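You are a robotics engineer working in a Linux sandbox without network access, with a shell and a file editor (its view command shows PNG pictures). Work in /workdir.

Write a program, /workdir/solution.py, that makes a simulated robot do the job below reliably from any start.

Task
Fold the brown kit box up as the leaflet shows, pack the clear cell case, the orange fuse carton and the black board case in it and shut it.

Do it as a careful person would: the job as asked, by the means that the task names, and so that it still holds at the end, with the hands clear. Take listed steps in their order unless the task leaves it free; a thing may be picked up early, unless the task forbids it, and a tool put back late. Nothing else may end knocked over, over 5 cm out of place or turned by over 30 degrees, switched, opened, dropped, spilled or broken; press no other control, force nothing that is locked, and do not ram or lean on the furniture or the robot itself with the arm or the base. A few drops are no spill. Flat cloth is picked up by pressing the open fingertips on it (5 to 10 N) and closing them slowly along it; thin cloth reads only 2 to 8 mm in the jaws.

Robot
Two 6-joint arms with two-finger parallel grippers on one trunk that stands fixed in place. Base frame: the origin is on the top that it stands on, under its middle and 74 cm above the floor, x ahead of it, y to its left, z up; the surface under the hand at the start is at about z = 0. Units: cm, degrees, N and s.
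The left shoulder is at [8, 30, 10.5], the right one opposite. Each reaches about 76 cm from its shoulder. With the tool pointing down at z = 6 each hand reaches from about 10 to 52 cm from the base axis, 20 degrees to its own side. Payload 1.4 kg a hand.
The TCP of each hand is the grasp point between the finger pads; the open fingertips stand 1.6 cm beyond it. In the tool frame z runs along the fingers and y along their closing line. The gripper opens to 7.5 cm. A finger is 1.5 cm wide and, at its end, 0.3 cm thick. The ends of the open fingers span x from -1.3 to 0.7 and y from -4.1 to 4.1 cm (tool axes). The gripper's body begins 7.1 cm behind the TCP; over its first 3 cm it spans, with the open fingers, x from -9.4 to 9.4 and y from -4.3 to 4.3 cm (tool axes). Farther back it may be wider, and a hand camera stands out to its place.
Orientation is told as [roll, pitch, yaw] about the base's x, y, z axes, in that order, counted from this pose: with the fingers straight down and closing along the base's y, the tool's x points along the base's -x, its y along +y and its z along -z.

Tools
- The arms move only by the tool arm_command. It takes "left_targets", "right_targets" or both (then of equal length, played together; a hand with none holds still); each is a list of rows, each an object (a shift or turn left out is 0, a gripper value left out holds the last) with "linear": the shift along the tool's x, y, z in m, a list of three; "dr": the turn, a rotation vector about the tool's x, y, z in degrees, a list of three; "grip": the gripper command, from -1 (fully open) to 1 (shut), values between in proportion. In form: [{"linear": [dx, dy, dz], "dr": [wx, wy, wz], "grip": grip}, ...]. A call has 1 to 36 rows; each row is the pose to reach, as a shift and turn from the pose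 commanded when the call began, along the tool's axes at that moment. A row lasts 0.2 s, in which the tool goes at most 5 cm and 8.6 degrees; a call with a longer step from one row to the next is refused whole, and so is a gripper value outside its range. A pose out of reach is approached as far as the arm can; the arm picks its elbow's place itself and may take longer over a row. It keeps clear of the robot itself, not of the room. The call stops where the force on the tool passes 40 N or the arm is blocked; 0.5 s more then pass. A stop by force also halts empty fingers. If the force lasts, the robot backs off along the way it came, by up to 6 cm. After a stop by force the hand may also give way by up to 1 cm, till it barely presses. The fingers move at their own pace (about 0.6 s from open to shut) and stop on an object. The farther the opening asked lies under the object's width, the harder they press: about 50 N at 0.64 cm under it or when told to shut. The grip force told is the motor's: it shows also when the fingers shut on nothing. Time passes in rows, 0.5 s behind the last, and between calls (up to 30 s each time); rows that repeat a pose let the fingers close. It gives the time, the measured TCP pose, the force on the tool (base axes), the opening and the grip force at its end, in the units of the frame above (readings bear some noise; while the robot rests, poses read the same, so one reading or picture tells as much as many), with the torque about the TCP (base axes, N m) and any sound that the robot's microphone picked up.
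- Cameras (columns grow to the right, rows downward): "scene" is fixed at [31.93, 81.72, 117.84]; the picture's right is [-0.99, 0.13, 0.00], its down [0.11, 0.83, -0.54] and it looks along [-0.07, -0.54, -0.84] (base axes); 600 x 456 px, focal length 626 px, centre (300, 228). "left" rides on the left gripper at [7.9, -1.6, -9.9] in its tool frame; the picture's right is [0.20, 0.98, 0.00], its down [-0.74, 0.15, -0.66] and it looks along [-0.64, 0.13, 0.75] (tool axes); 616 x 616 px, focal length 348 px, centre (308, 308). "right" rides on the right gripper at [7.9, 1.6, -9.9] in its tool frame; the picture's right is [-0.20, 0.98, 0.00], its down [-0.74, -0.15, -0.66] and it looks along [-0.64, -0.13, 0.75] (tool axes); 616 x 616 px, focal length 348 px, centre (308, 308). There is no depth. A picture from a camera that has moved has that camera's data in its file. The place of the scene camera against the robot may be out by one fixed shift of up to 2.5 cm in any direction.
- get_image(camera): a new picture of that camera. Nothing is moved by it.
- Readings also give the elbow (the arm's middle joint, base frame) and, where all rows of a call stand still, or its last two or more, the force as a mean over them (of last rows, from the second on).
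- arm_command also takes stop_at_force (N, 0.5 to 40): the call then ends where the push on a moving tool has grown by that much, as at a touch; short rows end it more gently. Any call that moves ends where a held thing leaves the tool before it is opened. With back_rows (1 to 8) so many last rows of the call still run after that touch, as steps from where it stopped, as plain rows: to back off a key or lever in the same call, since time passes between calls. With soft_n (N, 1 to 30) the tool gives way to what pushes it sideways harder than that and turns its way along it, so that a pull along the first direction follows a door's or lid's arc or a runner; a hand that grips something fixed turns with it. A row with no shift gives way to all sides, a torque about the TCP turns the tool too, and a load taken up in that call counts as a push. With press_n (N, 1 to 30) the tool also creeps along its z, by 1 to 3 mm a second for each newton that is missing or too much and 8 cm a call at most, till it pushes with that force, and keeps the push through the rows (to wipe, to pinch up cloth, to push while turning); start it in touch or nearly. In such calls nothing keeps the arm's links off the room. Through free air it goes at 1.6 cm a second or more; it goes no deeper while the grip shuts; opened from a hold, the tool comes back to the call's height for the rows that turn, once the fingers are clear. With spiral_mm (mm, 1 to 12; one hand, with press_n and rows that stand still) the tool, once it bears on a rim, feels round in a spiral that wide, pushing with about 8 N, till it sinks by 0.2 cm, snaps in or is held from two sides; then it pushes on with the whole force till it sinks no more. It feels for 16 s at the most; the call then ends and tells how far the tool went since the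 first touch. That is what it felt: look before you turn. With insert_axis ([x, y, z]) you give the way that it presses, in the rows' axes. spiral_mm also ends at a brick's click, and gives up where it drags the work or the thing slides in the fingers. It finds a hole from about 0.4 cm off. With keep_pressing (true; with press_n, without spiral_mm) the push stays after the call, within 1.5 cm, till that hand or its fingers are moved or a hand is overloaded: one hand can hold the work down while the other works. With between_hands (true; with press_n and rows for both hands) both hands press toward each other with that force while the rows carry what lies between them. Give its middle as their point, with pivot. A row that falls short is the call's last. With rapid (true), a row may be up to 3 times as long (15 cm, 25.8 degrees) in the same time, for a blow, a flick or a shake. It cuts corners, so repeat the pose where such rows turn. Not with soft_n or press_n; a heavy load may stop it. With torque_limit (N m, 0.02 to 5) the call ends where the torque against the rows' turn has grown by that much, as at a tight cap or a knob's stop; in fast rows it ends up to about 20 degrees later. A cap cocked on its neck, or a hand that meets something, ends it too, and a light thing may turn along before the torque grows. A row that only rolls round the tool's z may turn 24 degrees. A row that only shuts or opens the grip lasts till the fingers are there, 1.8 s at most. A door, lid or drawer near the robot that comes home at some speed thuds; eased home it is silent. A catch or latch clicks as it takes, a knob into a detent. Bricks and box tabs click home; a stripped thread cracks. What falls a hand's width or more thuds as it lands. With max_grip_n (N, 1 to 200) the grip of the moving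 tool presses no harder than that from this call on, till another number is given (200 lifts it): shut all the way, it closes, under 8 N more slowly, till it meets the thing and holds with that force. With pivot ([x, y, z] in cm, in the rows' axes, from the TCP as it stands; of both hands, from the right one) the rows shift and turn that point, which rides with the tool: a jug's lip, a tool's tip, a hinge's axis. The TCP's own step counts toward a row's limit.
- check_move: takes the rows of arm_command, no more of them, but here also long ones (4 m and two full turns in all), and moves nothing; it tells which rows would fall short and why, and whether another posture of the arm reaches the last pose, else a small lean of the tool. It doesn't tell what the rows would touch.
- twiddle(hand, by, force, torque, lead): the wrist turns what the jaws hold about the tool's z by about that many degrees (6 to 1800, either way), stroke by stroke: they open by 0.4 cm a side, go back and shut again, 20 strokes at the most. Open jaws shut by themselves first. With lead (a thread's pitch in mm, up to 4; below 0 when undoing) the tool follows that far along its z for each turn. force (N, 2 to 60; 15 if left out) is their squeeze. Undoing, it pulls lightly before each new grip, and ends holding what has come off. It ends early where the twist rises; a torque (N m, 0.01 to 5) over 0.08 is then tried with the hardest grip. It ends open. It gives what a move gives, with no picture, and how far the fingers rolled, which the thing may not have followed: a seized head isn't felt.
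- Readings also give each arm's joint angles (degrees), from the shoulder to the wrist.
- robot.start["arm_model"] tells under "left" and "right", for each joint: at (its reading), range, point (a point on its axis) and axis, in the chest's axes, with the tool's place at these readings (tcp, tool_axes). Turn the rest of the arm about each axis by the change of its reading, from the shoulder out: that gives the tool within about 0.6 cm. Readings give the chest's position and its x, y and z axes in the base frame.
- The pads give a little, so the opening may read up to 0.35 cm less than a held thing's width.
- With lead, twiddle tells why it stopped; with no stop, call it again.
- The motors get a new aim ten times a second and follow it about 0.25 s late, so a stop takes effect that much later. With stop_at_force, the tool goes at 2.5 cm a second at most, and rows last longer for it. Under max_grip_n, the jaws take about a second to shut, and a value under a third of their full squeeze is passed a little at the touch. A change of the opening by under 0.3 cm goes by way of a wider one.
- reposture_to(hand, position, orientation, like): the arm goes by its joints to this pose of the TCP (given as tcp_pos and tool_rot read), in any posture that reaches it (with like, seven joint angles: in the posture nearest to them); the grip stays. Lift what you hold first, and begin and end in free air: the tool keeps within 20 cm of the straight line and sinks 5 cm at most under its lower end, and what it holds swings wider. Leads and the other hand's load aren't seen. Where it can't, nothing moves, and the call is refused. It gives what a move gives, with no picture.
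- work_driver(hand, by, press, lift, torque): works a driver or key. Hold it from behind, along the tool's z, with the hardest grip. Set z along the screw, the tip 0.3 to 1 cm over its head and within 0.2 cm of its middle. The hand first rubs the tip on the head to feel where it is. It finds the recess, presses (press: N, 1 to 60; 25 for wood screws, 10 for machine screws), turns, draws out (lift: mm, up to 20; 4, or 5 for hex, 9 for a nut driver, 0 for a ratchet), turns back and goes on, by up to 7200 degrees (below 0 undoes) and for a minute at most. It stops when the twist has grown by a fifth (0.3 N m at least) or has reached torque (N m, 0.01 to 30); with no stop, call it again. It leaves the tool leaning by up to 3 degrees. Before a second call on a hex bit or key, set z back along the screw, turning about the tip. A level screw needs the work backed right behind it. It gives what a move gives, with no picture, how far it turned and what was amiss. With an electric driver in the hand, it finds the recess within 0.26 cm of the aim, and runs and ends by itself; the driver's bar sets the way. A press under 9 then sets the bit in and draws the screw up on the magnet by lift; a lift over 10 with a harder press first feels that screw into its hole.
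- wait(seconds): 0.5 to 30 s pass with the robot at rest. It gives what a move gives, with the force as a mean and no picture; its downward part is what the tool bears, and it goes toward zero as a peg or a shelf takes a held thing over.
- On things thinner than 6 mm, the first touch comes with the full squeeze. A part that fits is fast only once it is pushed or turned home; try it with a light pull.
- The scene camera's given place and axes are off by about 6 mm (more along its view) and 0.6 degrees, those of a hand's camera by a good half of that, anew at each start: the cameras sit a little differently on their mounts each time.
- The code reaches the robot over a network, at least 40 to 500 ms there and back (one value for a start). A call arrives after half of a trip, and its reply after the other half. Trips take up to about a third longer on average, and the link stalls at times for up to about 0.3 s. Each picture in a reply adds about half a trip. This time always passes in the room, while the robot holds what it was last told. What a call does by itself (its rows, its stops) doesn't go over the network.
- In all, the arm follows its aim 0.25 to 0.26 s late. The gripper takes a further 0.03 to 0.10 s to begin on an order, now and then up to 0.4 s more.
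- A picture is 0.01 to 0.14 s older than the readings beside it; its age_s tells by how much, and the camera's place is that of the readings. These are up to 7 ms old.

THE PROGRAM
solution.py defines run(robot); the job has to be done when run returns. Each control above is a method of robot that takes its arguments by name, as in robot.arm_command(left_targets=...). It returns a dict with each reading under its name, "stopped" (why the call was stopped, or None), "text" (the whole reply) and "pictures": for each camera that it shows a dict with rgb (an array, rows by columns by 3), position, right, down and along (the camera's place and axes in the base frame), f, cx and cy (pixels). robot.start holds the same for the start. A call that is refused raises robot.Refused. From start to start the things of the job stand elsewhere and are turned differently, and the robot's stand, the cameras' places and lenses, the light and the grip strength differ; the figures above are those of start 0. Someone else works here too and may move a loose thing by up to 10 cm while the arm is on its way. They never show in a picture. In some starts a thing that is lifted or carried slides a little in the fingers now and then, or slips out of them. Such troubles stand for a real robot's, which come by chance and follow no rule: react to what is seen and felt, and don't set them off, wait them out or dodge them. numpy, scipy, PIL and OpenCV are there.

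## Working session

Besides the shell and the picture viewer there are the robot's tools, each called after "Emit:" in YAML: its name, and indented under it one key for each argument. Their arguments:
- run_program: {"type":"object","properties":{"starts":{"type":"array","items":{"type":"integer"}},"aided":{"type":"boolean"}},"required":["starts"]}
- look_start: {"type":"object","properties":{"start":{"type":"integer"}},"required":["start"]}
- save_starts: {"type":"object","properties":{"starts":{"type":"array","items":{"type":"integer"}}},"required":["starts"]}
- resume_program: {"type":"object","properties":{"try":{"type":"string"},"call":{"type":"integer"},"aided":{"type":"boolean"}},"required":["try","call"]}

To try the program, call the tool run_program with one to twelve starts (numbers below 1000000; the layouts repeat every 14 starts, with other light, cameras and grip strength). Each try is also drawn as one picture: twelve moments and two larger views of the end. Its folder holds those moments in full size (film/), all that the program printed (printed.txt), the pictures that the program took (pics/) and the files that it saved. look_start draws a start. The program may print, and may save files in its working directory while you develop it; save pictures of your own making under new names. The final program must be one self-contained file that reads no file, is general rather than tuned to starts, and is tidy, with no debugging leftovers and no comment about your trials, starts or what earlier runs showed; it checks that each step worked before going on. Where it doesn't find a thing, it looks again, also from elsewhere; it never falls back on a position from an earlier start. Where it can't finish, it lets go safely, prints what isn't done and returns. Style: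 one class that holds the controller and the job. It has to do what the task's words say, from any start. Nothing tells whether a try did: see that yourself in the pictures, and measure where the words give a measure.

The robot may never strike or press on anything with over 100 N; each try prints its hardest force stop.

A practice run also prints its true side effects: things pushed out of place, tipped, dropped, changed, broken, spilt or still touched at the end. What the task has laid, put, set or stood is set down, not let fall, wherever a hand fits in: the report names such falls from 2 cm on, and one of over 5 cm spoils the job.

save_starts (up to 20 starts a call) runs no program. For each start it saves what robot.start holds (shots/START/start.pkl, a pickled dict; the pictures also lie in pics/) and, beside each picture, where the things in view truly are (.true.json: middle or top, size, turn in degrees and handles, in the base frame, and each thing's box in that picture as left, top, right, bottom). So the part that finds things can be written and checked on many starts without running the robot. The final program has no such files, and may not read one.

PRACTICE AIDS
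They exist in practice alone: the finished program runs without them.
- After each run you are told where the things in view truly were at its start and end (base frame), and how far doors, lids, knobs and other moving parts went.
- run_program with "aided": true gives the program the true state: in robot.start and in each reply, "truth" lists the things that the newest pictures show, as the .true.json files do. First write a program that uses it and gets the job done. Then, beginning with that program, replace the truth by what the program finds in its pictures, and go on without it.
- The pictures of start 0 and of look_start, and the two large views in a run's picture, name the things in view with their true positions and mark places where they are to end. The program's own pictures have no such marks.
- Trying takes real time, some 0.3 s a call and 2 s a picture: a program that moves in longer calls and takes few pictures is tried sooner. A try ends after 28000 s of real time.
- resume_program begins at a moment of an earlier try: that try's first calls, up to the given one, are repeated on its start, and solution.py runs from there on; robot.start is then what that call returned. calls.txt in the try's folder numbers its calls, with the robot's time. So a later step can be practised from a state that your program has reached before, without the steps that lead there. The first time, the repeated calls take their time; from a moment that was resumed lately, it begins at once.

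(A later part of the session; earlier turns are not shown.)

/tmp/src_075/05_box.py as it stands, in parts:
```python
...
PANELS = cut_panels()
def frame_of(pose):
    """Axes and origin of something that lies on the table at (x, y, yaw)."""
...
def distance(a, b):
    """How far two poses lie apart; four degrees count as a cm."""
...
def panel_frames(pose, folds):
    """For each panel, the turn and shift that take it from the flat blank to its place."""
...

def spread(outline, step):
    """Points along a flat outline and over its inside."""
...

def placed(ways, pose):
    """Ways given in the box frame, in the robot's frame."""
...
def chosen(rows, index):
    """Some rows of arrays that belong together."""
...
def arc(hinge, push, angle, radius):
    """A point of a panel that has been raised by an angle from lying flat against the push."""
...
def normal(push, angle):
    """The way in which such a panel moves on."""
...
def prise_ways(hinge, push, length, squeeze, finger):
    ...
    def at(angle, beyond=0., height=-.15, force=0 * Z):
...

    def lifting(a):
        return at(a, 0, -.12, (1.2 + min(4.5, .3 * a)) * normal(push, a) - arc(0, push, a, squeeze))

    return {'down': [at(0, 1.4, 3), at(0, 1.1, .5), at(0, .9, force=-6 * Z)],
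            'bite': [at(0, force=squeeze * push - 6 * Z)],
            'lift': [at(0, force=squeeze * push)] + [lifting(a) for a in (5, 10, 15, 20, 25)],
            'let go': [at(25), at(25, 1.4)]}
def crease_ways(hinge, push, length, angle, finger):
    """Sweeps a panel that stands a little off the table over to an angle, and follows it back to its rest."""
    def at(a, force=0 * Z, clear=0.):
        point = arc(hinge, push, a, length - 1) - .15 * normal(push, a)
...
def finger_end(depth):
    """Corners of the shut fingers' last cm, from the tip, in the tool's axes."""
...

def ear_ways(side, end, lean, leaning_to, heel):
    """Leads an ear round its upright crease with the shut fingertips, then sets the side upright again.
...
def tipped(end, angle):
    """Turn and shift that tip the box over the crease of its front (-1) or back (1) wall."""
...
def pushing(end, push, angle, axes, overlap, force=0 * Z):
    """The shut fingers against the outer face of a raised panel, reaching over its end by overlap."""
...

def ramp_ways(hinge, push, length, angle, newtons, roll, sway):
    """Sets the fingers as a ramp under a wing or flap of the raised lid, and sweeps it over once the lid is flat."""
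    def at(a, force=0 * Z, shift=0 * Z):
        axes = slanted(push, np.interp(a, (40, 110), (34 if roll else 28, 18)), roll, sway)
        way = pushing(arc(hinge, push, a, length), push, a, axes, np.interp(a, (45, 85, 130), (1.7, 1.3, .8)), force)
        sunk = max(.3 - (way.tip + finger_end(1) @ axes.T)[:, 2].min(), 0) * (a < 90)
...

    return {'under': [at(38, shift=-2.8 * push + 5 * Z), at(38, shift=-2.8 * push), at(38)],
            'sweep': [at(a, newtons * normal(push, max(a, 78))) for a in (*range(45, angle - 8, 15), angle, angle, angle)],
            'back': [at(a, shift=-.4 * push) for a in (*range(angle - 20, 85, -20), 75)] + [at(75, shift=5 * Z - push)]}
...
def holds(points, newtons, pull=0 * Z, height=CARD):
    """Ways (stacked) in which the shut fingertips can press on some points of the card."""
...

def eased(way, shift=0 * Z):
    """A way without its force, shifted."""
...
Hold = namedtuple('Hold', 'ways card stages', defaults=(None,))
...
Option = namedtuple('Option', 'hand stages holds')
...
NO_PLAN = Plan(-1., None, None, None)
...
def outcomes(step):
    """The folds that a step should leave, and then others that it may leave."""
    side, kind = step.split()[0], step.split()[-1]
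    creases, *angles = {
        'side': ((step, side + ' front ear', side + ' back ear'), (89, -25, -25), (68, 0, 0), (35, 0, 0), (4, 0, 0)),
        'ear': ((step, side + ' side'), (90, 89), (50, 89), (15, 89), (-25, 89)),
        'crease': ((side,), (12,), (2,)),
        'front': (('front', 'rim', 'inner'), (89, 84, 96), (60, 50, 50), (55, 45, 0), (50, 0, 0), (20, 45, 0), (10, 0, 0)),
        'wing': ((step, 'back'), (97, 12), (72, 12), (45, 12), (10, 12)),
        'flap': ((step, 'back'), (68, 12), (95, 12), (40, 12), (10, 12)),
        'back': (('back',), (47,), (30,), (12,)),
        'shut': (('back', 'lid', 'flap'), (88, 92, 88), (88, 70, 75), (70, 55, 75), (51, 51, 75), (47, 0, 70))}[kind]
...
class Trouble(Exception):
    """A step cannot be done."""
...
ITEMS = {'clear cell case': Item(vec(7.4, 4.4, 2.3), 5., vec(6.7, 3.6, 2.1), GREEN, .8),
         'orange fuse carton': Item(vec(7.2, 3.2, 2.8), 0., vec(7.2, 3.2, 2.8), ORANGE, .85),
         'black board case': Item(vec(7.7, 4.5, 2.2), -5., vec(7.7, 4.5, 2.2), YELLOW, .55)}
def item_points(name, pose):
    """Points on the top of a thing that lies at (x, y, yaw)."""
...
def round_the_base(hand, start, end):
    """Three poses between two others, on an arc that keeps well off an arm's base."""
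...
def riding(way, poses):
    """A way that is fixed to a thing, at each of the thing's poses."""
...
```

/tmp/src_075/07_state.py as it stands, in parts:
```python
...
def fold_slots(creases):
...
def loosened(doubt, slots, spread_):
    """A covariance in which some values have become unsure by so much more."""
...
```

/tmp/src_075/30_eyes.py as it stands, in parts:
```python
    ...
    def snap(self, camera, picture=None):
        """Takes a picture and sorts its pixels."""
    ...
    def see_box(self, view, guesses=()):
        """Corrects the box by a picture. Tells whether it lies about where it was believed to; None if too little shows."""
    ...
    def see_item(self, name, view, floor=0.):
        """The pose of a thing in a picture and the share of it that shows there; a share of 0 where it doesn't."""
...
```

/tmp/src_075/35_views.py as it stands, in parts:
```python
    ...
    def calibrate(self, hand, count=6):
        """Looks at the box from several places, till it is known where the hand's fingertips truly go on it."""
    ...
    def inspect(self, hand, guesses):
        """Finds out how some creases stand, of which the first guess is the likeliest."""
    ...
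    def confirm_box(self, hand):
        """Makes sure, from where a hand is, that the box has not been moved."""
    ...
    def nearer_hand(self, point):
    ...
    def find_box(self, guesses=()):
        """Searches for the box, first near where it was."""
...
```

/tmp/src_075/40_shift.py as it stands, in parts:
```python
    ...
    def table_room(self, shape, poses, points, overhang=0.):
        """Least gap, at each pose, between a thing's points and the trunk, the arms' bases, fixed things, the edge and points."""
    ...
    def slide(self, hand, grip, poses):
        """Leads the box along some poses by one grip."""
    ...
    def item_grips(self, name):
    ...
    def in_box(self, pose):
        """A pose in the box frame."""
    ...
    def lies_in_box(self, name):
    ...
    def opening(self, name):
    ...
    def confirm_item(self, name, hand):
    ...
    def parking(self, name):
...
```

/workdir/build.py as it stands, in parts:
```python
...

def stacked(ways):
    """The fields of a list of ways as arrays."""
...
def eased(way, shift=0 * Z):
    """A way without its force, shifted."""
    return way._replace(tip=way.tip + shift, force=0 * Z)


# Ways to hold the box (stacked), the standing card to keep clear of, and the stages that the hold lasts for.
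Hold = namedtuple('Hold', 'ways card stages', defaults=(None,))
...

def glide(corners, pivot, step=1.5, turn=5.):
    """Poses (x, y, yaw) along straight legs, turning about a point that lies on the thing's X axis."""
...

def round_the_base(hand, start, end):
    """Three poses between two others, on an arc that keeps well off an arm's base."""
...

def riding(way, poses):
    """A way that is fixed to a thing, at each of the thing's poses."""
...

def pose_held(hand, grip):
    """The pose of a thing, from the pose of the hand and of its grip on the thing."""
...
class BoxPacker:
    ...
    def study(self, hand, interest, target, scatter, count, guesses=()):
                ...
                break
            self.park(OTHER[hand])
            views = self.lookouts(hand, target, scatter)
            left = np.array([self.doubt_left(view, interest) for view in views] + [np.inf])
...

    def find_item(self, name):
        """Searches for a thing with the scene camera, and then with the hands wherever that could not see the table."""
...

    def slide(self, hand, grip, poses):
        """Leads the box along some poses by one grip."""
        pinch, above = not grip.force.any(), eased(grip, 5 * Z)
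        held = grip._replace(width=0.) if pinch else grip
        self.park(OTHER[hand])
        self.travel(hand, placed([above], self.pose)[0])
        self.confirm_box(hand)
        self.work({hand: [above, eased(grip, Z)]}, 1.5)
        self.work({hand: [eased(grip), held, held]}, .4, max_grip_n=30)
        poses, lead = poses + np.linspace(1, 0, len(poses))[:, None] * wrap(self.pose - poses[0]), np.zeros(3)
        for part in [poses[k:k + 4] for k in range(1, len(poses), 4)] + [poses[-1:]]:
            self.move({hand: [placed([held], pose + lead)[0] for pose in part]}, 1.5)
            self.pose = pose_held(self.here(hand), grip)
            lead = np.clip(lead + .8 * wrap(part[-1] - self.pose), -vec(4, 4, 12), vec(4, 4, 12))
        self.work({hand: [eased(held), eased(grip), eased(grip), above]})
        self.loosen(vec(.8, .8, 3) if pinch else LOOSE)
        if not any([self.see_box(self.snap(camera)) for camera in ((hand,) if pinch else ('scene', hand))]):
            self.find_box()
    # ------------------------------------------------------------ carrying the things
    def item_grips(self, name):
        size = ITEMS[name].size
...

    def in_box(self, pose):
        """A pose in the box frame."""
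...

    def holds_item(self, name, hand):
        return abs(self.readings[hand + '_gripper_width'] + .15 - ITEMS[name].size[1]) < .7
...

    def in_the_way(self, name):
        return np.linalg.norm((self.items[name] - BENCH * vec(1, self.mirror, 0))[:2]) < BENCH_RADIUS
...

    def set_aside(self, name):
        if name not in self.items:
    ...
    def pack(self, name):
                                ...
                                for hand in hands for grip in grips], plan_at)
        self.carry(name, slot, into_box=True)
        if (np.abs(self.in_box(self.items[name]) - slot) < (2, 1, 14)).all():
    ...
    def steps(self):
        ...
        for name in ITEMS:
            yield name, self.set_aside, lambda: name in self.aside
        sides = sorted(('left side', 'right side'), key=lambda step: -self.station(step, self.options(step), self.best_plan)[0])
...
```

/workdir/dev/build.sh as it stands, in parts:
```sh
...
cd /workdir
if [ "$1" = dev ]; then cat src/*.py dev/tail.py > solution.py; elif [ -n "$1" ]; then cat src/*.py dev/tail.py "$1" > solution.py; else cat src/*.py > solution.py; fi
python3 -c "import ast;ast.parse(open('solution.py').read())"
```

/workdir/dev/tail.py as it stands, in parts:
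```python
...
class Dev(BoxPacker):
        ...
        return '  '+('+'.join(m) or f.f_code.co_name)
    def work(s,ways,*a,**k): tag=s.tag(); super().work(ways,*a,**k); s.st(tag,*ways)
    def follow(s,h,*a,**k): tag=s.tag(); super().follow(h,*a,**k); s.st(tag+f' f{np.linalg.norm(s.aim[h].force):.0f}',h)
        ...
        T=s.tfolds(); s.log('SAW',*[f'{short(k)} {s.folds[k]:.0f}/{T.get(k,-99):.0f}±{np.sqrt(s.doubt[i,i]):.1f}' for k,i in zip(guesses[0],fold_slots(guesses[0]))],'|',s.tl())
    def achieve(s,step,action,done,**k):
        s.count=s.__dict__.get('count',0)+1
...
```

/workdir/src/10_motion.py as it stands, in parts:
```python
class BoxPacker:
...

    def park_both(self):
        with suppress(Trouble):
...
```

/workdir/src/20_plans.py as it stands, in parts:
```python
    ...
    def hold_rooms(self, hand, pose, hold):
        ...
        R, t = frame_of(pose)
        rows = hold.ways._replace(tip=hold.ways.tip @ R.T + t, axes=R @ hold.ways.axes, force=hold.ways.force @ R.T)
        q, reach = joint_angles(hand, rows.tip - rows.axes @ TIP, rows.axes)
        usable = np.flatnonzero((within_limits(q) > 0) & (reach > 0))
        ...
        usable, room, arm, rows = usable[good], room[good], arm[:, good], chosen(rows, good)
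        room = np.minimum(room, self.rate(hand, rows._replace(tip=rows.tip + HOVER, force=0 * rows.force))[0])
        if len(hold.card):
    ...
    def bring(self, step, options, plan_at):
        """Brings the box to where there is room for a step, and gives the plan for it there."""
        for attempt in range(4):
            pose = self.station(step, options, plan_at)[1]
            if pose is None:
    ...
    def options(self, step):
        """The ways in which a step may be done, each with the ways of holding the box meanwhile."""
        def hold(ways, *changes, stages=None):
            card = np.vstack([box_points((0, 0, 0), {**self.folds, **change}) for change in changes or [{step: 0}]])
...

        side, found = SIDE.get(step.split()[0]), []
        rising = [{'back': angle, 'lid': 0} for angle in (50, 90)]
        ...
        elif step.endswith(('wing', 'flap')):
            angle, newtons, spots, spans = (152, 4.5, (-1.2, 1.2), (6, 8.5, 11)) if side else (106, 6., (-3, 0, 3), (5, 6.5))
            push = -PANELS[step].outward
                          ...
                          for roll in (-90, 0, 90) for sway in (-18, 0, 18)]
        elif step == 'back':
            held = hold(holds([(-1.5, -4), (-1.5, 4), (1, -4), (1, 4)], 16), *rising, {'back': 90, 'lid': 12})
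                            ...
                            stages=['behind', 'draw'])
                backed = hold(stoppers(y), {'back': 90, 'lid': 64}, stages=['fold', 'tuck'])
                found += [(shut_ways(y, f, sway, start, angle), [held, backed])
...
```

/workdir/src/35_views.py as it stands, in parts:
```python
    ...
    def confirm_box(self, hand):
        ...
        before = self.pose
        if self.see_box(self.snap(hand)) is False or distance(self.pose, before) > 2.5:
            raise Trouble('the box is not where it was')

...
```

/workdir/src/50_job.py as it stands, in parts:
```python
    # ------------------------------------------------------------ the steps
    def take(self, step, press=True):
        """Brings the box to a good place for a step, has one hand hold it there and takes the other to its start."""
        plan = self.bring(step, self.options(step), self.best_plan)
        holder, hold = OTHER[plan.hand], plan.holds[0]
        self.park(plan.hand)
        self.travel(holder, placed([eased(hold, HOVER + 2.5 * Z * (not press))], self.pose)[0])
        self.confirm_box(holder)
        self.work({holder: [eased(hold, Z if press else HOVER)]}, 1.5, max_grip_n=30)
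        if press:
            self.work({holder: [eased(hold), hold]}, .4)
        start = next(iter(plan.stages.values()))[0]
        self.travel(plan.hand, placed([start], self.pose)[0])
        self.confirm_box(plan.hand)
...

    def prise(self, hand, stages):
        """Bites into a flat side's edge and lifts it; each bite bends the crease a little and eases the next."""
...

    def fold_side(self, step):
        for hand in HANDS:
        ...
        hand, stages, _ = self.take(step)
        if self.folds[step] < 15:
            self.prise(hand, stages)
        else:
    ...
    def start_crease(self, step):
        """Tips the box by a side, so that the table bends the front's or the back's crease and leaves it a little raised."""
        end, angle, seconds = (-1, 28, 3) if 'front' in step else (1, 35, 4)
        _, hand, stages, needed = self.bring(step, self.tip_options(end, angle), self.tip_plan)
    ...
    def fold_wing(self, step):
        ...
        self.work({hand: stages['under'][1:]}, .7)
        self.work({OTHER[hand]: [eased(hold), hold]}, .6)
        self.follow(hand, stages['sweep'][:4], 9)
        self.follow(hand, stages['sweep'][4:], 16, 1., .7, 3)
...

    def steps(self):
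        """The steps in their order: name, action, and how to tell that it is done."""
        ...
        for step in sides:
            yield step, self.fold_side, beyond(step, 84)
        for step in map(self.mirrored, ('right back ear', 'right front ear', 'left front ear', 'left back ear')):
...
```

```bash
cd /workdir; cat > /tmp/ed.py <<'E'
def sub(f,a,b,n=1):
    s=open(f).read(); assert s.count(a)>=1,(f,a); assert n==0 or s.count(a)==n,(f,a,s.count(a)); open(f,'w').write(s.replace(a,b))
def block(f,start,end,new):
    s=open(f).read(); a=s.index(start); b=s.index(end,a+1) if end else len(s); open(f,'w').write(s[:a]+new+s[b:])
H='src/00_head.py'; M='src/10_motion.py'; P='src/20_plans.py'; B='src/05_box.py'; S='src/40_shift.py'; J='src/50_job.py'; V='src/35_views.py'; EY='src/30_eyes.py'; PI='src/06_pictures.py'; T='dev/tail.py'
E
python3 - <<'E'
exec(open('/tmp/ed.py').read())
block(B,"def spread(outline, step):","def placed(",'''def edge_points(outline, step):
    return np.array([a + (b - a) * k for a, b in zip(outline, np.roll(outline, -1, 0))
                     for k in np.arange(0, 1, 1 / np.ceil(np.linalg.norm(b - a) / step))])


def spread(outline, step):
    """Points along a flat outline and over its inside."""
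    low, high = outline.min(0), outline.max(0)
    contour = outline[:, :2].astype(np.float32)
    return np.vstack([edge_points(outline, step)] + [
        vec(x, y, low[2]) for x in np.arange(low[0] + step, high[0], step)
        for y in np.arange(low[1] + step, high[1], step) if cv2.pointPolygonTest(contour, (x, y), True) > step / 3])


PANEL_POINTS = {name: spread(panel.outline, 1.8) for name, panel in PANELS.items()}
PANEL_EDGES = {name: edge_points(panel.outline, .7) for name, panel in PANELS.items()}


def box_points(pose, folds, points=PANEL_POINTS):
    return np.vstack([points[name] @ R.T + t for name, (R, t) in panel_frames(pose, folds).items()])


''')
sub(B,'''    def lifting(a):
        return at(a, 0, -.12, (1.2 + min(4.5, .3 * a)) * normal(push, a) - arc(0, push, a, squeeze))
''','''    def lifting(a, newtons):
        return at(a, 0, -.12, newtons * normal(push, a) - arc(0, push, a, squeeze))
''')
sub(B,'''[lifting(a) for a in (5, 10, 15, 20, 25)],''','''[lifting(*row) for row in (
                (5, 2.7), (10, 4.2), (15, 5.7), (20, 5.7), (25, 5.7), (25, 7), (26, 8.3), (27, 9.6), (28, 11))],''')
sub(B,'''def ear_ways(''','''def finger_room(rows, points):
    """Least gap between the wedges of the fingers, at each of some ways (stacked), and some points."""
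    x, y, z = np.moveaxis((points - rows.tip[:, None]) @ rows.axes, -1, 0)
    y = np.abs(y) - rows.width[:, None] / 2
    return np.max([x - .7, .74 * (.9 * z - .4 - x), z, -z - 7, y - .25 + .17 * z, -y], 0).min(1, initial=9)


def ear_ways(''')
block(B,"def ramp_ways(","    def at(a, force",'''def ramp_ways(hinge, push, raised, angle, newtons, roll, sway):
    """Sets the fingers as a ramp under a wing or flap of the raised lid, and sweeps it over once the lid is flat."""
''')
sub(B,"pushing(arc(hinge, push, a, length), push, a, axes","pushing(arc(hinge, push, a, 3.04), push, a, axes")
sub(B,'''    return {'under': [at(38, shift=-2.8 * push + 5 * Z), at(38, shift=-2.8 * push), at(38)],
''','''    R, t = tipped(1, -raised)
    edge = R @ arc(hinge, push, 0, 3.04) + t - .15 * Z
    low, high = np.split(at(38).tip + finger_end(1) @ at(38).axes.T, 2)
    beside_edge = low + (high - low) * ((edge - low)[:, 2:] / (high - low)[:, 2:]).clip(0, 9)
    short = np.clip(((beside_edge - edge) @ push).max() + .1, 0, 1)
    return {'under': [at(38, shift=-2.8 * push + 5.5 * Z), at(38, shift=-2.8 * push), at(38, shift=-short * push)],
            'meet': [at(38, 2 * push)],
''')
sub(B,'''def eased(way''','''def lid_press(hold, angle):
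    """The way of a hold on the lid while that is raised by an angle."""
    R, t = tipped(1, -angle)
    return hold._replace(tip=R @ hold.tip + t, force=0 * Z)


def eased(way''')
sub(B,"""        'crease': ((side,), (12,), (2,)),""","""        'crease': ((side,), (raised if side == 'back' else 12,), (8,), (2,)),""")
sub(B,"""(97, 12), (72, 12), (45, 12), (10, 12)),""","""(97, raised), (72, raised), (45, raised), (10, raised)),""")
sub(B,"""(68, 12), (95, 12), (40, 12), (10, 12)),""","""(68, raised), (95, raised), (40, raised), (10, raised)),""")
sub(B,"""(47,), (30,), (12,)),""","""(47,), (30,), (raised,)),""")
sub(B,"""    side, kind = step.split()[0], step.split()[-1]
""","""    side, kind, raised = step.split()[0], step.split()[-1], 16
""")
block(P,"        def hold(ways","        side, found",'''        def hold(ways, *changes, stages=None, tilt=0., margin=.8):
            R, t = tipped(1, tilt)
            card, edges = (np.vstack([box_points((0, 0, 0), {**self.folds, **change}, points) for change in changes or [{step: 0}]])
                           @ R.T + t for points in (PANEL_POINTS, PANEL_EDGES))
            clear = np.min([finger_room(eased(ways, up * Z), edges[edges[:, 2] > 1.5]) for up in (0, 2)], 0) > margin
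            return Hold(chosen(ways, clear), card[card[:, 2] > 1.5], stages)

''')
block(P,"            angle, newtons, spots, spans","        elif step == 'back'",'''            angle, newtons, spots, spans = (152, 4.5, (X, 2 * X), (6, 8.5, 11)) if side else (106, 6., (-3 * Y, 0, 3 * Y), (5, 6.5))
            push, raised = -PANELS[step].outward, self.folds['back']
            for hinge in (PANELS[step].hinge + spot for spot in spots):
                held = hold(holds([hinge + span * push for span in spans], 25, -3 * push), tilt=raised)
                found += [(ramp_ways(hinge, push, raised, angle, newtons, roll, sway), [held])
                          for roll in (-90, 0, 90) for sway in (-18, 0, 18)]
''')
sub(P,"stages=['fold', 'tuck'])","stages=['cradle', 'fold', 'tuck', 'press'], margin=-.1)")
block(J,"    def take(","        start = next(iter",'''    def take(self, step, press=True):
        """Brings the box to a good place for a step, has one hand hold it there and takes the other to its start."""
        plan = self.bring(step, self.options(step), self.best_plan)
        holder, hold = OTHER[plan.hand], plan.holds[0]
        near = eased(hold, Z) if press else lid_press(hold, self.folds['back'] + 7)
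        self.park(plan.hand)
        self.travel(holder, placed([eased(near, 2.2 * Z * press + Z * (not press))], self.pose)[0])
        self.confirm_box(holder)
        self.work({holder: [near]}, 1.5, max_grip_n=30)
        if press:
            self.work({holder: [eased(hold), hold]}, .4)
''')
block(J,"    def prise(","    def fold_side(",'''    def lift_edge(self, hand, ways):
        """Lifts a side's edge with more and more force till it is high enough; tells whether the finger has stayed on it."""
        low = self.here(hand).tip[2]
        for way in ways:
            if self.slipped(hand) or self.here(hand).tip[2] > low + 1.45:
                break
            self.work({hand: [way]}, .2)
        return not self.slipped(hand)

    def prise(self, hand, stages, bent):
        """Bites into a flat side's edge and lifts it; once the crease is bent a little, the next bite gets under the edge."""
        for _ in range(5):
            self.work({hand: stages['down'][:1]}, 1.5)
            self.work({hand: stages['down'][1:]}, .5)
            self.work({hand: stages['bite']}, .5)
            lifted = self.lift_edge(hand, stages['lift'])
            if bent:
                return
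            if lifted:
                bent = True
                self.pause(2)
            self.work({hand: stages['let go']}, 1.5)
        raise Trouble('the finger slips off the edge')

''')
sub(J,'''        if self.folds[step] < 15:
            self.prise(hand, stages)''','''        if self.folds[step] < 25:
            self.prise(hand, stages, self.folds[step] > 6)''')
sub(J,"(1, 35, 4)","(1, 46, 4)")
sub(J,'''        self.work({OTHER[hand]: [eased(hold), hold]}, .6)
''','''        self.work({OTHER[hand]: [lid_press(hold, self.folds['back'] * k) for k in (1, .5)]}, .6)
        self.work({OTHER[hand]: [eased(hold), hold], hand: stages['meet']}, .6)
''')
sub(J,"beyond(step, 84)","beyond(step, 80)")
block(J,"    def achieve(","    def steps(",'''    def recover(self, guesses):
        """Looks at the box anew after a mishap; the guesses tell how the creases that were worked on may stand."""
        self.doubt = loosened(self.doubt, fold_slots(name for name, angle in self.folds.items() if abs(angle) > 5), 4)
        if guesses:
            self.expect(guesses[0])
        self.find_box(guesses[1:])
        if guesses:
            self.inspect(self.nearer_hand(self.pose), [{name: self.folds[name] for name in guesses[0]}] + guesses)

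    def achieve(self, step, action, done, tries=6):
        """Repeats a step till it is done; after a mishap it lets go and looks anew."""
        guesses = None
        for attempt in range(tries + 1):
            try:
                if guesses is not None:
                    self.recover(guesses)
                self.begun, guesses, before = False, None, self.folds
                if done():
                    return
                if attempt < tries:
                    action(step)
            except Trouble as trouble:
                print(f'{step}: {trouble}')
                self.let_go()
                if guesses is None:
                    guesses = [{name: before[name] for name in outcomes(step)[0]}] + outcomes(step) if self.begun else []
        raise Trouble(f'it did not succeed in {tries} tries')

''')
sub(V,'''        if self.see_box(self.snap(hand)) is False or distance(self.pose, before) > 2.5:
''','''        missed = self.see_box(self.snap(hand)) is False and not self.see_box(self.snap('scene'))
        if missed or distance(self.pose, before) > 2.5:
''')
E
grep -n "without" src/*.py | head; sed -n 13,104p dev/sim.py | cut -c1-220
```

```text
src/05_box.py:359:    """A way without its force, shifted."""
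    return T
class Sim:
    class Refused(Exception): pass
    def __init__(s,k):
        s.start=pickle.load(open(f'/workdir/shots/{k}/start.pkl','rb')); s.o=dict(s.start); s.dry=True; s.sliding=None; s.held={}; s.rs=np.random.RandomState(k)
        T={}
        for j in range(k%14,28,14): T.update(truths(j))
        s.W=W=BoxPacker(s); W.state[:60]+=UNSURE[:60]*s.rs.normal(size=60)*.7
        b=T['brown kit box']; W.pose=vec(*b['centre'][:2],b['yaw']+90); W.items={n:vec(*T[n]['centre'][:2],T[n]['yaw']+90) for n in ITEMS}
        s.leaf=vec(*LEAF[k%14]); t=T.get('parts bin'); s.bin=(vec(*t['centre'][:2],t['yaw']),vec(*t['size'])) if t else None
        W.blocks=[block(s.leaf,s.leaf[2],LEAFLET,22)]+([block(s.bin[0],s.bin[0][2],s.bin[1])] if t else [])
        if k%14 in (9,10): s.top=np.array([(-8,42,0),(66,42,0),(66,-75,0),(-8,-75,0)],float); s.wall=s.top[1:3]
        else: u,v=heading(-45),heading(45); s.top=np.array([a*u+b*v for a,b in ((-21.5,-32),(-21.5,92),(46,92),(46,-32))]); s.wall=s.top[2:]
        s.mounts={}
        for c,p in s.start['pictures'].items():
            m=Eye(vec(*p['position']),np.array([p[a] for a in('right','down','along')]).T,vec(p['f'],p['cx']-.5,p['cy']-.5))
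            if c in HANDS: t,R=(f[5] for f in links(c,W.read_angles(c))); m=Eye(R.T@(m.origin-t),R.T@m.axes,m.lens)
            s.mounts[c]=m,np.asarray(p['rgb']).shape
        s.o.update(stopped=None,text=''); s.cmd={h:7.5 for h in HANDS}; s.worst=0; s.cpu=0
        s.start=s.reply(); s.start['pictures']={c:s.draw(c) for c in s.mounts}
    def reply(s):
        W=s.W; s.W.readings=s.o
        s.o['truth']=[dict(name='brown kit box',centre=[*W.pose[:2],.2],yaw=W.pose[2]-90,tilt=0)]+[dict(name='brown kit box '+k,now=W.folds[v]) for k,v in TN.items()]+[dict(name=n,centre=[*p[:2],1],yaw=p[2]-90,tilt=0) fo
        return dict(s.o)
    def fold(s,f):
        s.W.expect({k:v+s.rs.normal()*(1 if v>80 else 2) for k,v in f.items()})
    def draw(s,c):
        W=s.W; m,shape=s.mounts[c]; q=W.read_angles(c) if c in HANDS else None; w=s.o[c+'_gripper_width'] if c in HANDS else None
        view=View(c,q,w,m,None,None); eye=W.eye(view); im=np.full(shape,(200,200,195),np.uint8); L=[]
        def poly(P,col,e=eye):
            d=(P-e.origin)@e.axes[:,2]
            if d.max()<1: return
            P=np.vstack([P[d>1]]+[a+(b-a)*(1-da)/(db-da) for a,da in zip(P[d<=1],d[d<=1]) for b,db in zip(P[d>1],d[d>1])])
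            cv2.fillConvexPoly(im,cv2.convexHull(np.round(np.clip(project(e,P)[0],-6e4,6e4)*8).astype(np.int32)),col,cv2.LINE_8,3)
        poly(s.top,(125,155,190)); poly(np.vstack([s.wall,s.wall+60*Z]),(170,172,170))
        def solid(pose,size,z=0): R,t=frame_of(pose); return np.array(list(product((-.5,.5),(-.5,.5),(0,1))))*size@R.T+t+z*Z
        R,t=frame_of(s.leaf); poly(np.array([(x,y,z) for x in(-21,21) for y,z in((-9.65,0),(1,26.5))])@R.T+t,(225,220,205))
        if s.bin: poly(solid(*s.bin),(120,120,118))
        for P in slabs(W.pose,W.folds): L.append((1e3 if P[:,2].max()<.6 else np.linalg.norm(P.mean(0)-eye.origin),P,(175,140,115)))
        for n,p in W.items.items():
            z=next((W.here(h).tip[2]-g[2] for h,g in s.held.items() if g[0]==n),0.); P=solid(p,ITEMS[n].seen,z)
            L.append((np.linalg.norm(P.mean(0)-eye.origin),P,{GREEN:(100,165,110),ORANGE:(225,105,50),YELLOW:(205,190,50)}[ITEMS[n].sort]))
        for _,P,col in sorted(L,key=lambda l:-l[0]): poly(P,col)
        W.aim={h:W.aim[h]._replace(width=s.o[h+'_gripper_width']) for h in HANDS}
        mask=cv2.erode(W.robot_in(view._replace(colours=im)),np.ones((7,7)))
        im[mask>0]=(35,35,35); im=cv2.GaussianBlur(im,(0,0),.6)
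        if c in HANDS: t,R=(f[5] for f in links(c,q)); m=Eye(t+R@m.origin,R@m.axes,m.lens)
        if os.environ.get('PICS'): cv2.imwrite(f"p{s.o['time_s']:07.1f}{c}.png",im[...,::-1])
        return dict(rgb=im,position=m.origin,right=m.axes[:,0],down=m.axes[:,1],along=m.axes[:,2],f=m.lens[0],cx=m.lens[1]+.5,cy=m.lens[2]+.5)
    def arm_command(s,**kw):
        W=s.W; W.readings=s.o; s.o['text']=''
        for h in HANDS:
            rows=kw.get(h+'_targets')
            if not rows: continue
            assert len(rows)<=36
            p=np.array(s.o[h+'_tcp_pos']); R=Rotation.from_euler('xyz',s.o[h+'_tool_rot'],degrees=True).as_matrix()@DOWN
            L=np.array([[0,0,0]]+[r['linear'] for r in rows])*100; assert np.linalg.norm(np.diff(L,axis=0),axis=1).max()<5,'step'
            A=Rotation.from_rotvec([[0,0,0]]+[r['dr'] for r in rows],degrees=True); assert (A[:-1].inv()*A[1:]).magnitude().max()<np.radians(8.6),'turn'
            q=joint_angles(h,p+L[1:]@R.T,R@A[1:].as_matrix())[0]+W.errors[h][:6]; B=balls(h,q,0.); o=OTHER[h]
            g={'arms':gaps(B,BALLS[:,4],balls(o,W.read_angles(o)+W.errors[o][:6],0.),BALLS[:,4]).min(),'body':W.body_room(h,B).min(),'block':min(((B[:,4:]@n.T-d).max(-1)-BALLS[4:,4]).min() for n,d in W.blocks)}
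            for k,v in g.items():
                if v<-.8: s.o['text']+=f'HIT {h} {k} {v:.1f}\n'
            w=(1-rows[-1]['grip'])*3.75; n=len(rows)
            s.o[h+'_tcp_pos']=list(p+R@L[-1]); s.o[h+'_tool_rot']=list(Rotation.from_matrix(R@A[-1].as_matrix()@DOWN).as_euler('xyz',degrees=True))
            now=W.here(h); flat=W.is_flat()
            if h in s.held and (w>s.cmd[h]+.1 or s.held[h][0]=='box' and flat and now.tip[2]>-.3): del s.held[h]
            if h not in s.held:
                def grip(pose): R,t=frame_of(pose); return Way(R.T@(now.tip-t),R.T@now.axes)
                if s.sliding==h and (now.tip[2]<-.3 if flat else w<.1): s.held[h]='box',grip(W.pose),0
                elif w<.1<s.cmd[h]:
                    for name,pose in W.items.items():
                        g=grip(pose)
                        if np.abs(g.tip[:2]).max()<1.8 and g.tip[2]<2: s.held[h]=name,g._replace(tip=g.tip*vec(1,0,1)),g.tip[2]; s.o['text']+=f'grasp at {g.tip}\n'
            if h in s.held:
                name,g,_=s.held[h]
                if name=='box':
                    new=pose_held(now,g); gap=W.table_room(box_points((0,0,0),W.folds),new[None],W.obstacles('box')*vec(1,1,0) if not W.lies_in_box('clear cell case') else [],9)[0]
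                    if gap<-.5: s.o['text']+=f'HIT box {gap:.1f} at {new}\n'
                    for m in ITEMS:
                        if W.lies_in_box(m): r=W.in_box(W.items[m]); R,t=frame_of(new); W.items[m]=R@(r*vec(1,1,0))+t+(r[2]+new[2])*Z
                    W.pose=new
                else: W.items[name]=pose_held(now,g)
            s.cmd[h]=w; has=h in s.held and s.held[h][0]!='box'; s.o[h+'_gripper_width']=ITEMS[s.held[h][0]].size[1]-.2 if has else w; s.o[h+'_gripper_force']=25*has
        if kw.get('max_grip_n')==200 and 70<W.folds['left front ear'] and 6<W.folds['front']<70: s.o['text']+='heard: click, click'
        s.o['time_s']+=.2*n+.7
        return s.reply()
    def reposture_to(s,hand,position,orientation,like=None): s.o[hand+'_tcp_pos']=position; s.o[hand+'_tool_rot']=orientation; s.o['time_s']+=2; s.o['text']=''; return s.reply()
    def wait(s,seconds): s.o['time_s']+=seconds; s.o['text']=''; return s.reply()
    def get_image(s,camera): s.o['time_s']+=.3; return {**s.reply(),'pictures':{camera:s.draw(camera)}}
if os.environ.get('PROF'):
    import cProfile; cProfile.run('run(Sim(K))','prof')
else: run(Sim(K))
```

```bash
cd /workdir; python3 - <<'E'
import re,glob
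bad=[];n=0
for f in glob.glob('runs/075_start*/log.txt'):
    for l in open(f):
        m=re.search(r'item (\w+) (\w+) ([\d.]+) err \[(.*)\]',l)
        if m and float(m[3])>.1:
            e=[float(x) for x in m[4].split()]; n+=1
            if max(map(abs,e[:2]))>2 or abs(e[2])>10: bad.append((f[9:17],m[1],m[2],m[3],e))
print(n,len(bad)); print(*sorted(bad,key=lambda b:-float(b[3]))[:14],sep='\n')
E
python3 - <<'E'
exec(open('/tmp/ed.py').read())
block(B,"def round_the_base(","def riding(",'''def round_the_base(hand, start, end, least):
    """Three poses between two others, on an arc that keeps so far off an arm's base."""
    base, k = vec(6, 30 * SIDE[hand], 0), vec(.25, .5, .75)
    x, y, yaw = (np.array([start, end]) - base).T
    radius, azimuth, yaw = (a + (b - a) * k for a, b in (np.hypot(x, y), np.arctan2(y, x), yaw))
    radius = np.maximum(radius, least)
    return base + np.c_[radius * np.cos(azimuth), radius * np.sin(azimuth), yaw]


''')
sub(B,'''def glide(''','''def item_grips(name):
    """Ways (stacked) of having the jaws round a thing, and how unwelcome each is."""
    size = ITEMS[name].size
    grips = stacked([Way(vec(x, 0, max(.9, size[2] - 1.6)), about(Y, lean) @ tool_axes(-Z, closing * Y), size[1] + 1)
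                     for x in (0, -2.2, 2.2) for closing in (1, -1) for lean in range(-36, 37, 12)])
    return grips, 6 * (1 + grips.axes[:, 2, 2]) + .3 * np.abs(grips.tip[:, 0])


def glide(''')
sub(B,'''def stacked(ways):''','''def all_placed(rows, pose):
    """The same for stacked ways."""
    R, t = frame_of(pose)
    return rows._replace(tip=rows.tip @ R.T + t, axes=R @ rows.axes, force=rows.force @ R.T)


def stacked(ways):''')
sub(P,"        rows = hold.ways._replace(tip=hold.ways.tip @ R.T + t, axes=R @ hold.ways.axes, force=hold.ways.force @ R.T)\n","        rows = all_placed(hold.ways, pose)\n")
sub(P,'''        for attempt in range(4):
            pose = self.station(''','''        self.watch_items()
        for attempt in range(4):
            pose = self.station(''')
block(S,"    def slide(","        self.loosen(vec(.8",'''    def slide(self, hand, grip, poses):
        """Leads the box along some poses by one grip."""
        pinch, above = not grip.force.any(), eased(grip, 5 * Z)
        held = grip._replace(width=0.) if pinch else grip
        self.make_way(hand, riding(grip, poses[::2]))
        self.travel(hand, placed([above], self.pose)[0])
        self.confirm_box(hand)
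        self.work({hand: [above, eased(grip, Z)]}, 1.5)
        self.work({hand: [eased(grip), held, held]}, .4, max_grip_n=30)
        poses, lead = poses + np.linspace(1, 0, len(poses))[:, None] * wrap(self.pose - poses[0]), np.zeros(3)
        for part in [poses[k:k + 4] for k in range(1, len(poses), 4)] + [poses[-1:]]:
            ways = [placed([held], pose + lead)[0] for pose in part]
            self.move({hand: ways if pinch else dragging(ways, part[-1] - self.pose)}, 1.5 if pinch else 1.)
            self.pose = pose_held(self.here(hand), grip)
            lead = np.clip(lead + .8 * wrap(part[-1] - self.pose), -vec(3, 3, 12), vec(3, 3, 12))
        self.work({hand: [eased(held), eased(grip), eased(grip), above]})
''')
sub(B,'''def pose_held(''','''def dragging(ways, toward):
    """Ways that press something on the table, with the force added that its friction takes on the way somewhere."""
    toward = toward * vec(1, 1, 0)
    return [way._replace(force=way.force - .45 * way.force[2] * toward / max(np.linalg.norm(toward), 2)) for way in ways]


def pose_held(''')
sub(M,'''    def park_both(self):''','''    def make_way(self, hand, rows):
        """Parks the other arm where it leaves a hand room for some ways (stacked)."""
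        self.park(OTHER[hand], self.rate(hand, rows)[1][0, :, 5:].reshape(-1, 3))

    def park_both(self):''')
block(S,"    def item_grips(","    def in_box(",'''    def grip_rooms(self, name, pose, box_pose, width):
        """The room that each hand has with each grip of a thing at a pose, and on its way down to it."""
        card, edges = (box_points(box_pose, self.folds, points) for points in (PANEL_POINTS, PANEL_EDGES))
        near = np.vstack([edges[edges[:, 2] > 1.5]] + [item_points(other, at) for other, at in self.items.items() if other != name])
        grips = all_placed(item_grips(name)[0], pose)
        grips = grips._replace(width=np.maximum(grips.width, width))
        room = np.min([[self.rate(hand, eased(grips, up * Z), card[card[:, 2] > 4.6])[0] for hand in HANDS] for up in (0, 5.5)], 0)
        return np.minimum(np.minimum(room, 2), 2 * finger_room(grips, near) + .2)

    def carry_choices(self, name, goal, box_pose):
        """Room, hand, grip and end pose for taking a thing to a goal, the best first."""
        start, (grips, costs) = self.items[name], item_grips(name)
        at_start, choices = self.grip_rooms(name, start, box_pose, self.opening(name)), []
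        for turn in wrap(goal[2] - start[2]) + vec(0, 180, -180):
            end = vec(goal[0], goal[1], start[2] + turn)
            room = np.minimum(at_start, self.grip_rooms(name, end, box_pose, 0))
            choices += [(room[h, k] - costs[k] - abs(turn) / 300, room[h, k], HANDS[h], chosen(grips, k), end)
                        for h, k in np.argwhere(room > .3)]
        return [choice[1:] for choice in sorted(choices, key=lambda choice: -choice[0])]

    def carry_plan(self, name, goal):
        """The hand, the grip, and the poses and heights on the way that take a thing to a goal, or None."""
        start, points = self.items[name], self.obstacles(name)
        tall, shape = points[points[:, 2] > 4.6], item_points(name, (0, 0, 0)) + 4 * Z
        choices, random = self.carry_choices(name, goal, self.pose), np.random.default_rng(0)
        for attempt in range(120 * bool(choices)):
            room, hand, grip, end = choices[random.integers(min(len(choices), 1 + attempt // 3))]
            stops = round_the_base(hand, start, end, (23, 18, 28)[attempt % 3]) + random.normal(size=3) * attempt * vec(.07, .07, .25)
            poses = glide([start, *stops, end], 0, 2, 8)
            heights = np.interp(self.table_room(shape * vec(1, 1, 0), poses, points * vec(1, 1, 0), 9), (3, 7), (5, 2))
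            rows, ends = riding(grip, poses), self.table_room(shape, poses[[0, -1]], tall)
            if self.table_room(shape, poses, tall).min() > min(.8, ends.min() - .2) and \\
                    self.rate(hand, eased(rows, heights[:, None] * Z), tall)[0].min() > min(.5, room - .2):
                return hand, grip, poses, heights
        return None

''')
sub(B,"return way._replace(tip=way.tip + shift, force=0 * Z)\n\n\n# Ways to hold","return way._replace(tip=way.tip + shift, force=0 * way.force)\n\n\n# Ways to hold")
sub(P,"self.rate(hand, rows._replace(tip=rows.tip + HOVER, force=0 * rows.force))","self.rate(hand, eased(rows, HOVER))")
sub(S,'''            self.park(OTHER[hand])
            width = self.opening(name)''','''            self.make_way(hand, riding(eased(grip, 4 * Z), poses[::2]))
            width = self.opening(name)''')
sub(S,'''    def in_the_way(''','''    def drag_plan(self, name):
        """The hand, its way of pressing on a thing and the poses that take that to where it is easier to grip, or None."""
        start, shape = self.items[name], item_points(name, (0, 0, 0))
        taken = np.vstack([self.obstacles(name), box_points(self.pose, self.folds)]) * vec(1, 1, 0)
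        presses, needed = holds([0 * Z], 5, height=ITEMS[name].size[2]), min(self.table_room(shape, start[None], taken)[0] - .3, 1)

        def ease(pose):
            return np.mean([np.sort(self.grip_rooms(name, pose + turn * Z, self.pose, OPEN).max(0))[-8:].clip(-2) for turn in (-12, 12)])

        ways = [glide([start, start + far * heading(azimuth)], 0) for far in (5, 9, 14) for azimuth in range(0, 360, 24)]
        ways = [(ease(poses[-1]) - len(poses) / 50, poses) for poses in ways if self.table_room(shape, poses, taken).min() > needed]
        for _, poses in sorted(ways, key=lambda way: -way[0]):
            rooms = np.min([[self.rate(hand, all_placed(rows, pose), self.obstacles(name))[0] for hand in HANDS]
                            for rows in (presses, eased(presses, HOVER)) for pose in poses[[0, len(poses) // 2, -1]]], 0)
            if rooms.max() > .3:
                h, k = np.unravel_index((np.minimum(rooms, 2) - 1.5 * presses.axes[:, 2, 2]).argmax(), rooms.shape)
                return HANDS[h], chosen(presses, k), poses
        return None

    def drag(self, name):
        """Draws a thing that no grip can take away over the table, by the fingertips on its top."""
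        plan = self.drag_plan(name)
        if plan is None:
            raise Trouble(f'the {name} is out of reach')
        hand, press, poses = plan
        self.calibrate(hand)
        self.make_way(hand, riding(press, poses))
        self.travel(hand, placed([eased(press, HOVER)], poses[0])[0])
        if self.confirm_item(name, hand) < 2:
            poses += np.linspace(1, 0, len(poses))[:, None] * (self.items.pop(name) - poses[0])
            self.move({hand: placed([eased(press, Z), eased(press), press], poses[0])}, .4)
            self.move({hand: dragging([placed([press], pose)[0] for pose in poses], poses[-1] - poses[0])}, .8)
            self.rise(hand, 6)
            self.items[name] = poses[-1]
            self.confirm_item(name, hand)

    def in_the_way(''')
sub(V,'''    def find_item(''','''    def watch_items(self):
        """Looks whether the things to pack still lie where they did, and clears away those that have come into the box's way."""
        view = self.snap('scene') if self.items else None
        for name, before in list(self.items.items()):
            share, pose = self.see_item(name, view)
            if share > .5 and np.linalg.norm((pose - before)[:2]) > 3:
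                self.items[name] = pose
                if self.in_the_way(name) and not self.lies_in_box(name):
                    self.put_away(name)

    def find_item(''')
block(J,"    def set_aside(","        self.carry(name, slot, into",'''    def put_away(self, name):
        """Takes a thing to a handy place out of the box's way."""
        for _ in range(3):
            goal = self.parking(name)
            if goal is not None:
                return self.carry(name, goal)
            self.drag(name)
        raise Trouble(f'no hand can carry the {name}')

    def set_aside(self, name):
        if name not in self.items:
            self.find_item(name)
        self.aside.append(name)
        if self.in_the_way(name):
            self.put_away(name)

    def pack(self, name):
        """Brings the box to where a thing, and if it can be those after it, can be put in; then puts that thing in."""
        def goal(other, pose):
            R, t = frame_of(pose)
            return R @ Y * ITEMS[other].slot + t + pose[2] * Z

        def room(other, pose):
            choices = self.carry_choices(other, goal(other, pose), pose)
            return min(choices[0][0], 1) if choices else -1

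        def plan_at(pose, _):
            first = room(name, pose)
            return NO_PLAN._replace(room=first + .3 * sum(first > 0 and room(other, pose) > 0 for other in self.items if other != name))

        def options():
            scores = self.grip_rooms(name, self.items[name], self.pose, OPEN)
            best = np.argsort(np.where(scores > .3, costs - scores, 99), axis=None)[:min(12, (scores > .3).sum())]
            return [Option(HANDS[h], {'down': [eased(chosen(grips, k), slot + up * Z) for up in (5.5, 0)]}, None)
                    for h, k in zip(*np.unravel_index(best, scores.shape))]

        if name not in self.items:
            self.find_item(name)
        slot, (grips, costs) = ITEMS[name].slot * Y, item_grips(name)
        if not self.lies_in_box(name):
            if not options() or self.station('pack', options(), plan_at)[1] is None:
                self.put_away(name)
            self.bring('pack', options(), plan_at)
            if self.carry_plan(name, goal(name, self.pose)) is None:
                return self.put_away(name)
''')
sub(J,"yield name, self.set_aside, lambda: name in self.aside","yield name, self.set_aside, lambda: self.aside.count(name) > 2 or name in self.items and not self.in_the_way(name)")
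sub(T,"    def holds_item(","""    def drag(s,n): s.log('DRAG',n,s.items[n]); super().drag(n); s.log('  now',s.items.get(n))
    def lift_edge(s,h,ways): r=BoxPacker.lift_edge(s,h,ways); s.st(f'  lift {r} f{np.linalg.norm(s.aim[h].force):.1f}',h); return r
    def holds_item(""")
sub(T,"super().work(ways,*a,**k); s.st(tag,*ways)","super().work(ways,*a,**k); tag.strip()=='lift_edge' or s.st(tag,*ways)")
sub('dev/sim.py',"g={'arms':gaps(B,BALLS[:,4],balls(o,W.read_angles(o)+W.errors[o][:6],0.),BALLS[:,4]).min()","g={'arms':gaps(balls(h,q-W.errors[h][:6],0.),BULK,balls(o,W.read_angles(o),0.),BULK).min()-.8")
sub('dev/sim.py',"                elif w<.1<s.cmd[h]:","""                elif sys._getframe(3).f_back.f_back.f_code.co_name=='drag' or sys._getframe(3).f_back.f_code.co_name=='drag':
                    for name,pose in W.items.items():
                        if np.abs(grip(pose).tip[:2]).max()<3 and now.tip[2]<ITEMS[name].size[2]+.3: s.held[h]=name,grip(pose),-1
                elif w<.1<s.cmd[h]:""")
sub('dev/sim.py',"if h in s.held and (w>s.cmd[h]+.1 or","if h in s.held and (w>s.cmd[h]+.1 or s.held[h][2]==-1 and now.tip[2]>4 or")
sub('dev/sim.py',"s.held[h][0]!='box'; s.o","s.held[h][0]!='box' and s.held[h][2]!=-1; s.o")
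sub('dev/sim.py',"if g[0]==n),0.)","if g[0]==n and g[2]!=-1),0.)")
E
grep -n "item_grips" src/*.py | cut -c1-120; bash dev/build.sh dev; time bash dev/dryall.sh 6 3 2>&1 | cut -c1-500
```

```text
148 18
('start0/l', 'board', 'scene', '1.06', [-0.5, -2.9, -3.5])
('start0/l', 'cell', 'scene', '0.94', [-1.0, -2.2, 1.5])
('start0/l', 'cell', 'scene', '0.92', [-1.0, -2.1, 1.5])
('start5/l', 'board', 'scene', '0.91', [-2.8, -0.7, 2.5])
('start5/l', 'cell', 'scene', '0.89', [-2.8, -0.4, -1.0])
('start5/l', 'cell', 'scene', '0.89', [-2.8, -0.4, -2.5])
('start1/l', 'board', 'scene', '0.87', [-2.3, -0.1, -2.0])
('start13/', 'board', 'scene', '0.85', [-2.1, -0.7, -4.0])
('start5/l', 'board', 'scene', '0.83', [-2.7, -0.7, -1.0])
('start7/l', 'board', 'scene', '0.76', [0.3, -2.2, 1.0])
('start0/l', 'fuse', 'scene', '0.75', [-1.0, -2.3, 0.5])
('start0/l', 'fuse', 'scene', '0.74', [-1.0, -2.4, 1.0])
('start9/l', 'cell', 'scene', '0.73', [4.3, -0.0, -6.0])
('start9/l', 'cell', 'scene', '0.68', [4.3, -0.2, -4.0])
src/05_box.py:423:def item_grips(name):
src/40_shift.py:89:        grips = all_placed(item_grips(name)[0], pose)
src/40_shift.py:96:        start, (grips, costs) = self.items[name], item_grips(name)
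src/50_job.py:204:        slot, (grips, costs) = ITEMS[name].slot * Y, item_grips(name)
== 6: #881 t1435 END cpu58 pics161  | left side: the box does not get to its place;The box is folded, packed and shut.;
#94 t151     ! ['HIT box -2.2 at [ 27.   16.1 -47.1]'] [0.2, 0.7, -0.5] [-0.5, 1.6, 0.2]
#103 t160     ! ['HIT box -2.2 at [ 27.   16.1 -47.1]'] [0.2, 0.7, -0.5] [-0.5, 1.6, 0.2]
#105 t164     ! ['HIT box -3.9 at [ 27.4  14.  -48.3]'] [0.2, 0.7, -0.5] [-0.5, 1.6, 0.2]
#114 t173     ! ['HIT box -3.9 at [ 27.4  14.  -48.3]'] [0.2, 0.7, -0.5] [-0.5, 1.6, 0.2]
== 3: #384 t532 END cpu36 pics99  | right side: the box does not get to its place;right side: the box does not get to its place;right side: the arms have no room;right side: the arms have no room;right side: the arms have no room;right side: the arms have no room;Not done: the step "right side" and those after it, because it did not succeed in 6 tries.;
#66 t110     ! ['HIT right body -1.4'] [-0.6, -0.4, 0.3] [-0.7, 0.2, 0.4]
#67 t111     ! ['HIT right body -1.4', 'grasp at [0.1 0.2 0.3]'] [-0.6, -0.4, 0.3] [-0.7, 
#76 t128     ! ['HIT right body -1.2'] [-0.6, -0.4, 0.3] [-0.7, 0.2, 0.4]
#109 t182     ! ['HIT box -2.4 at [ 26.2  11.2 -99.2]'] [-0.6, -0.4, 0.3] [-0.7, 0.2, 0.4]
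real	0m58.608s
user	1m32.995s
sys	0m1.229s
```

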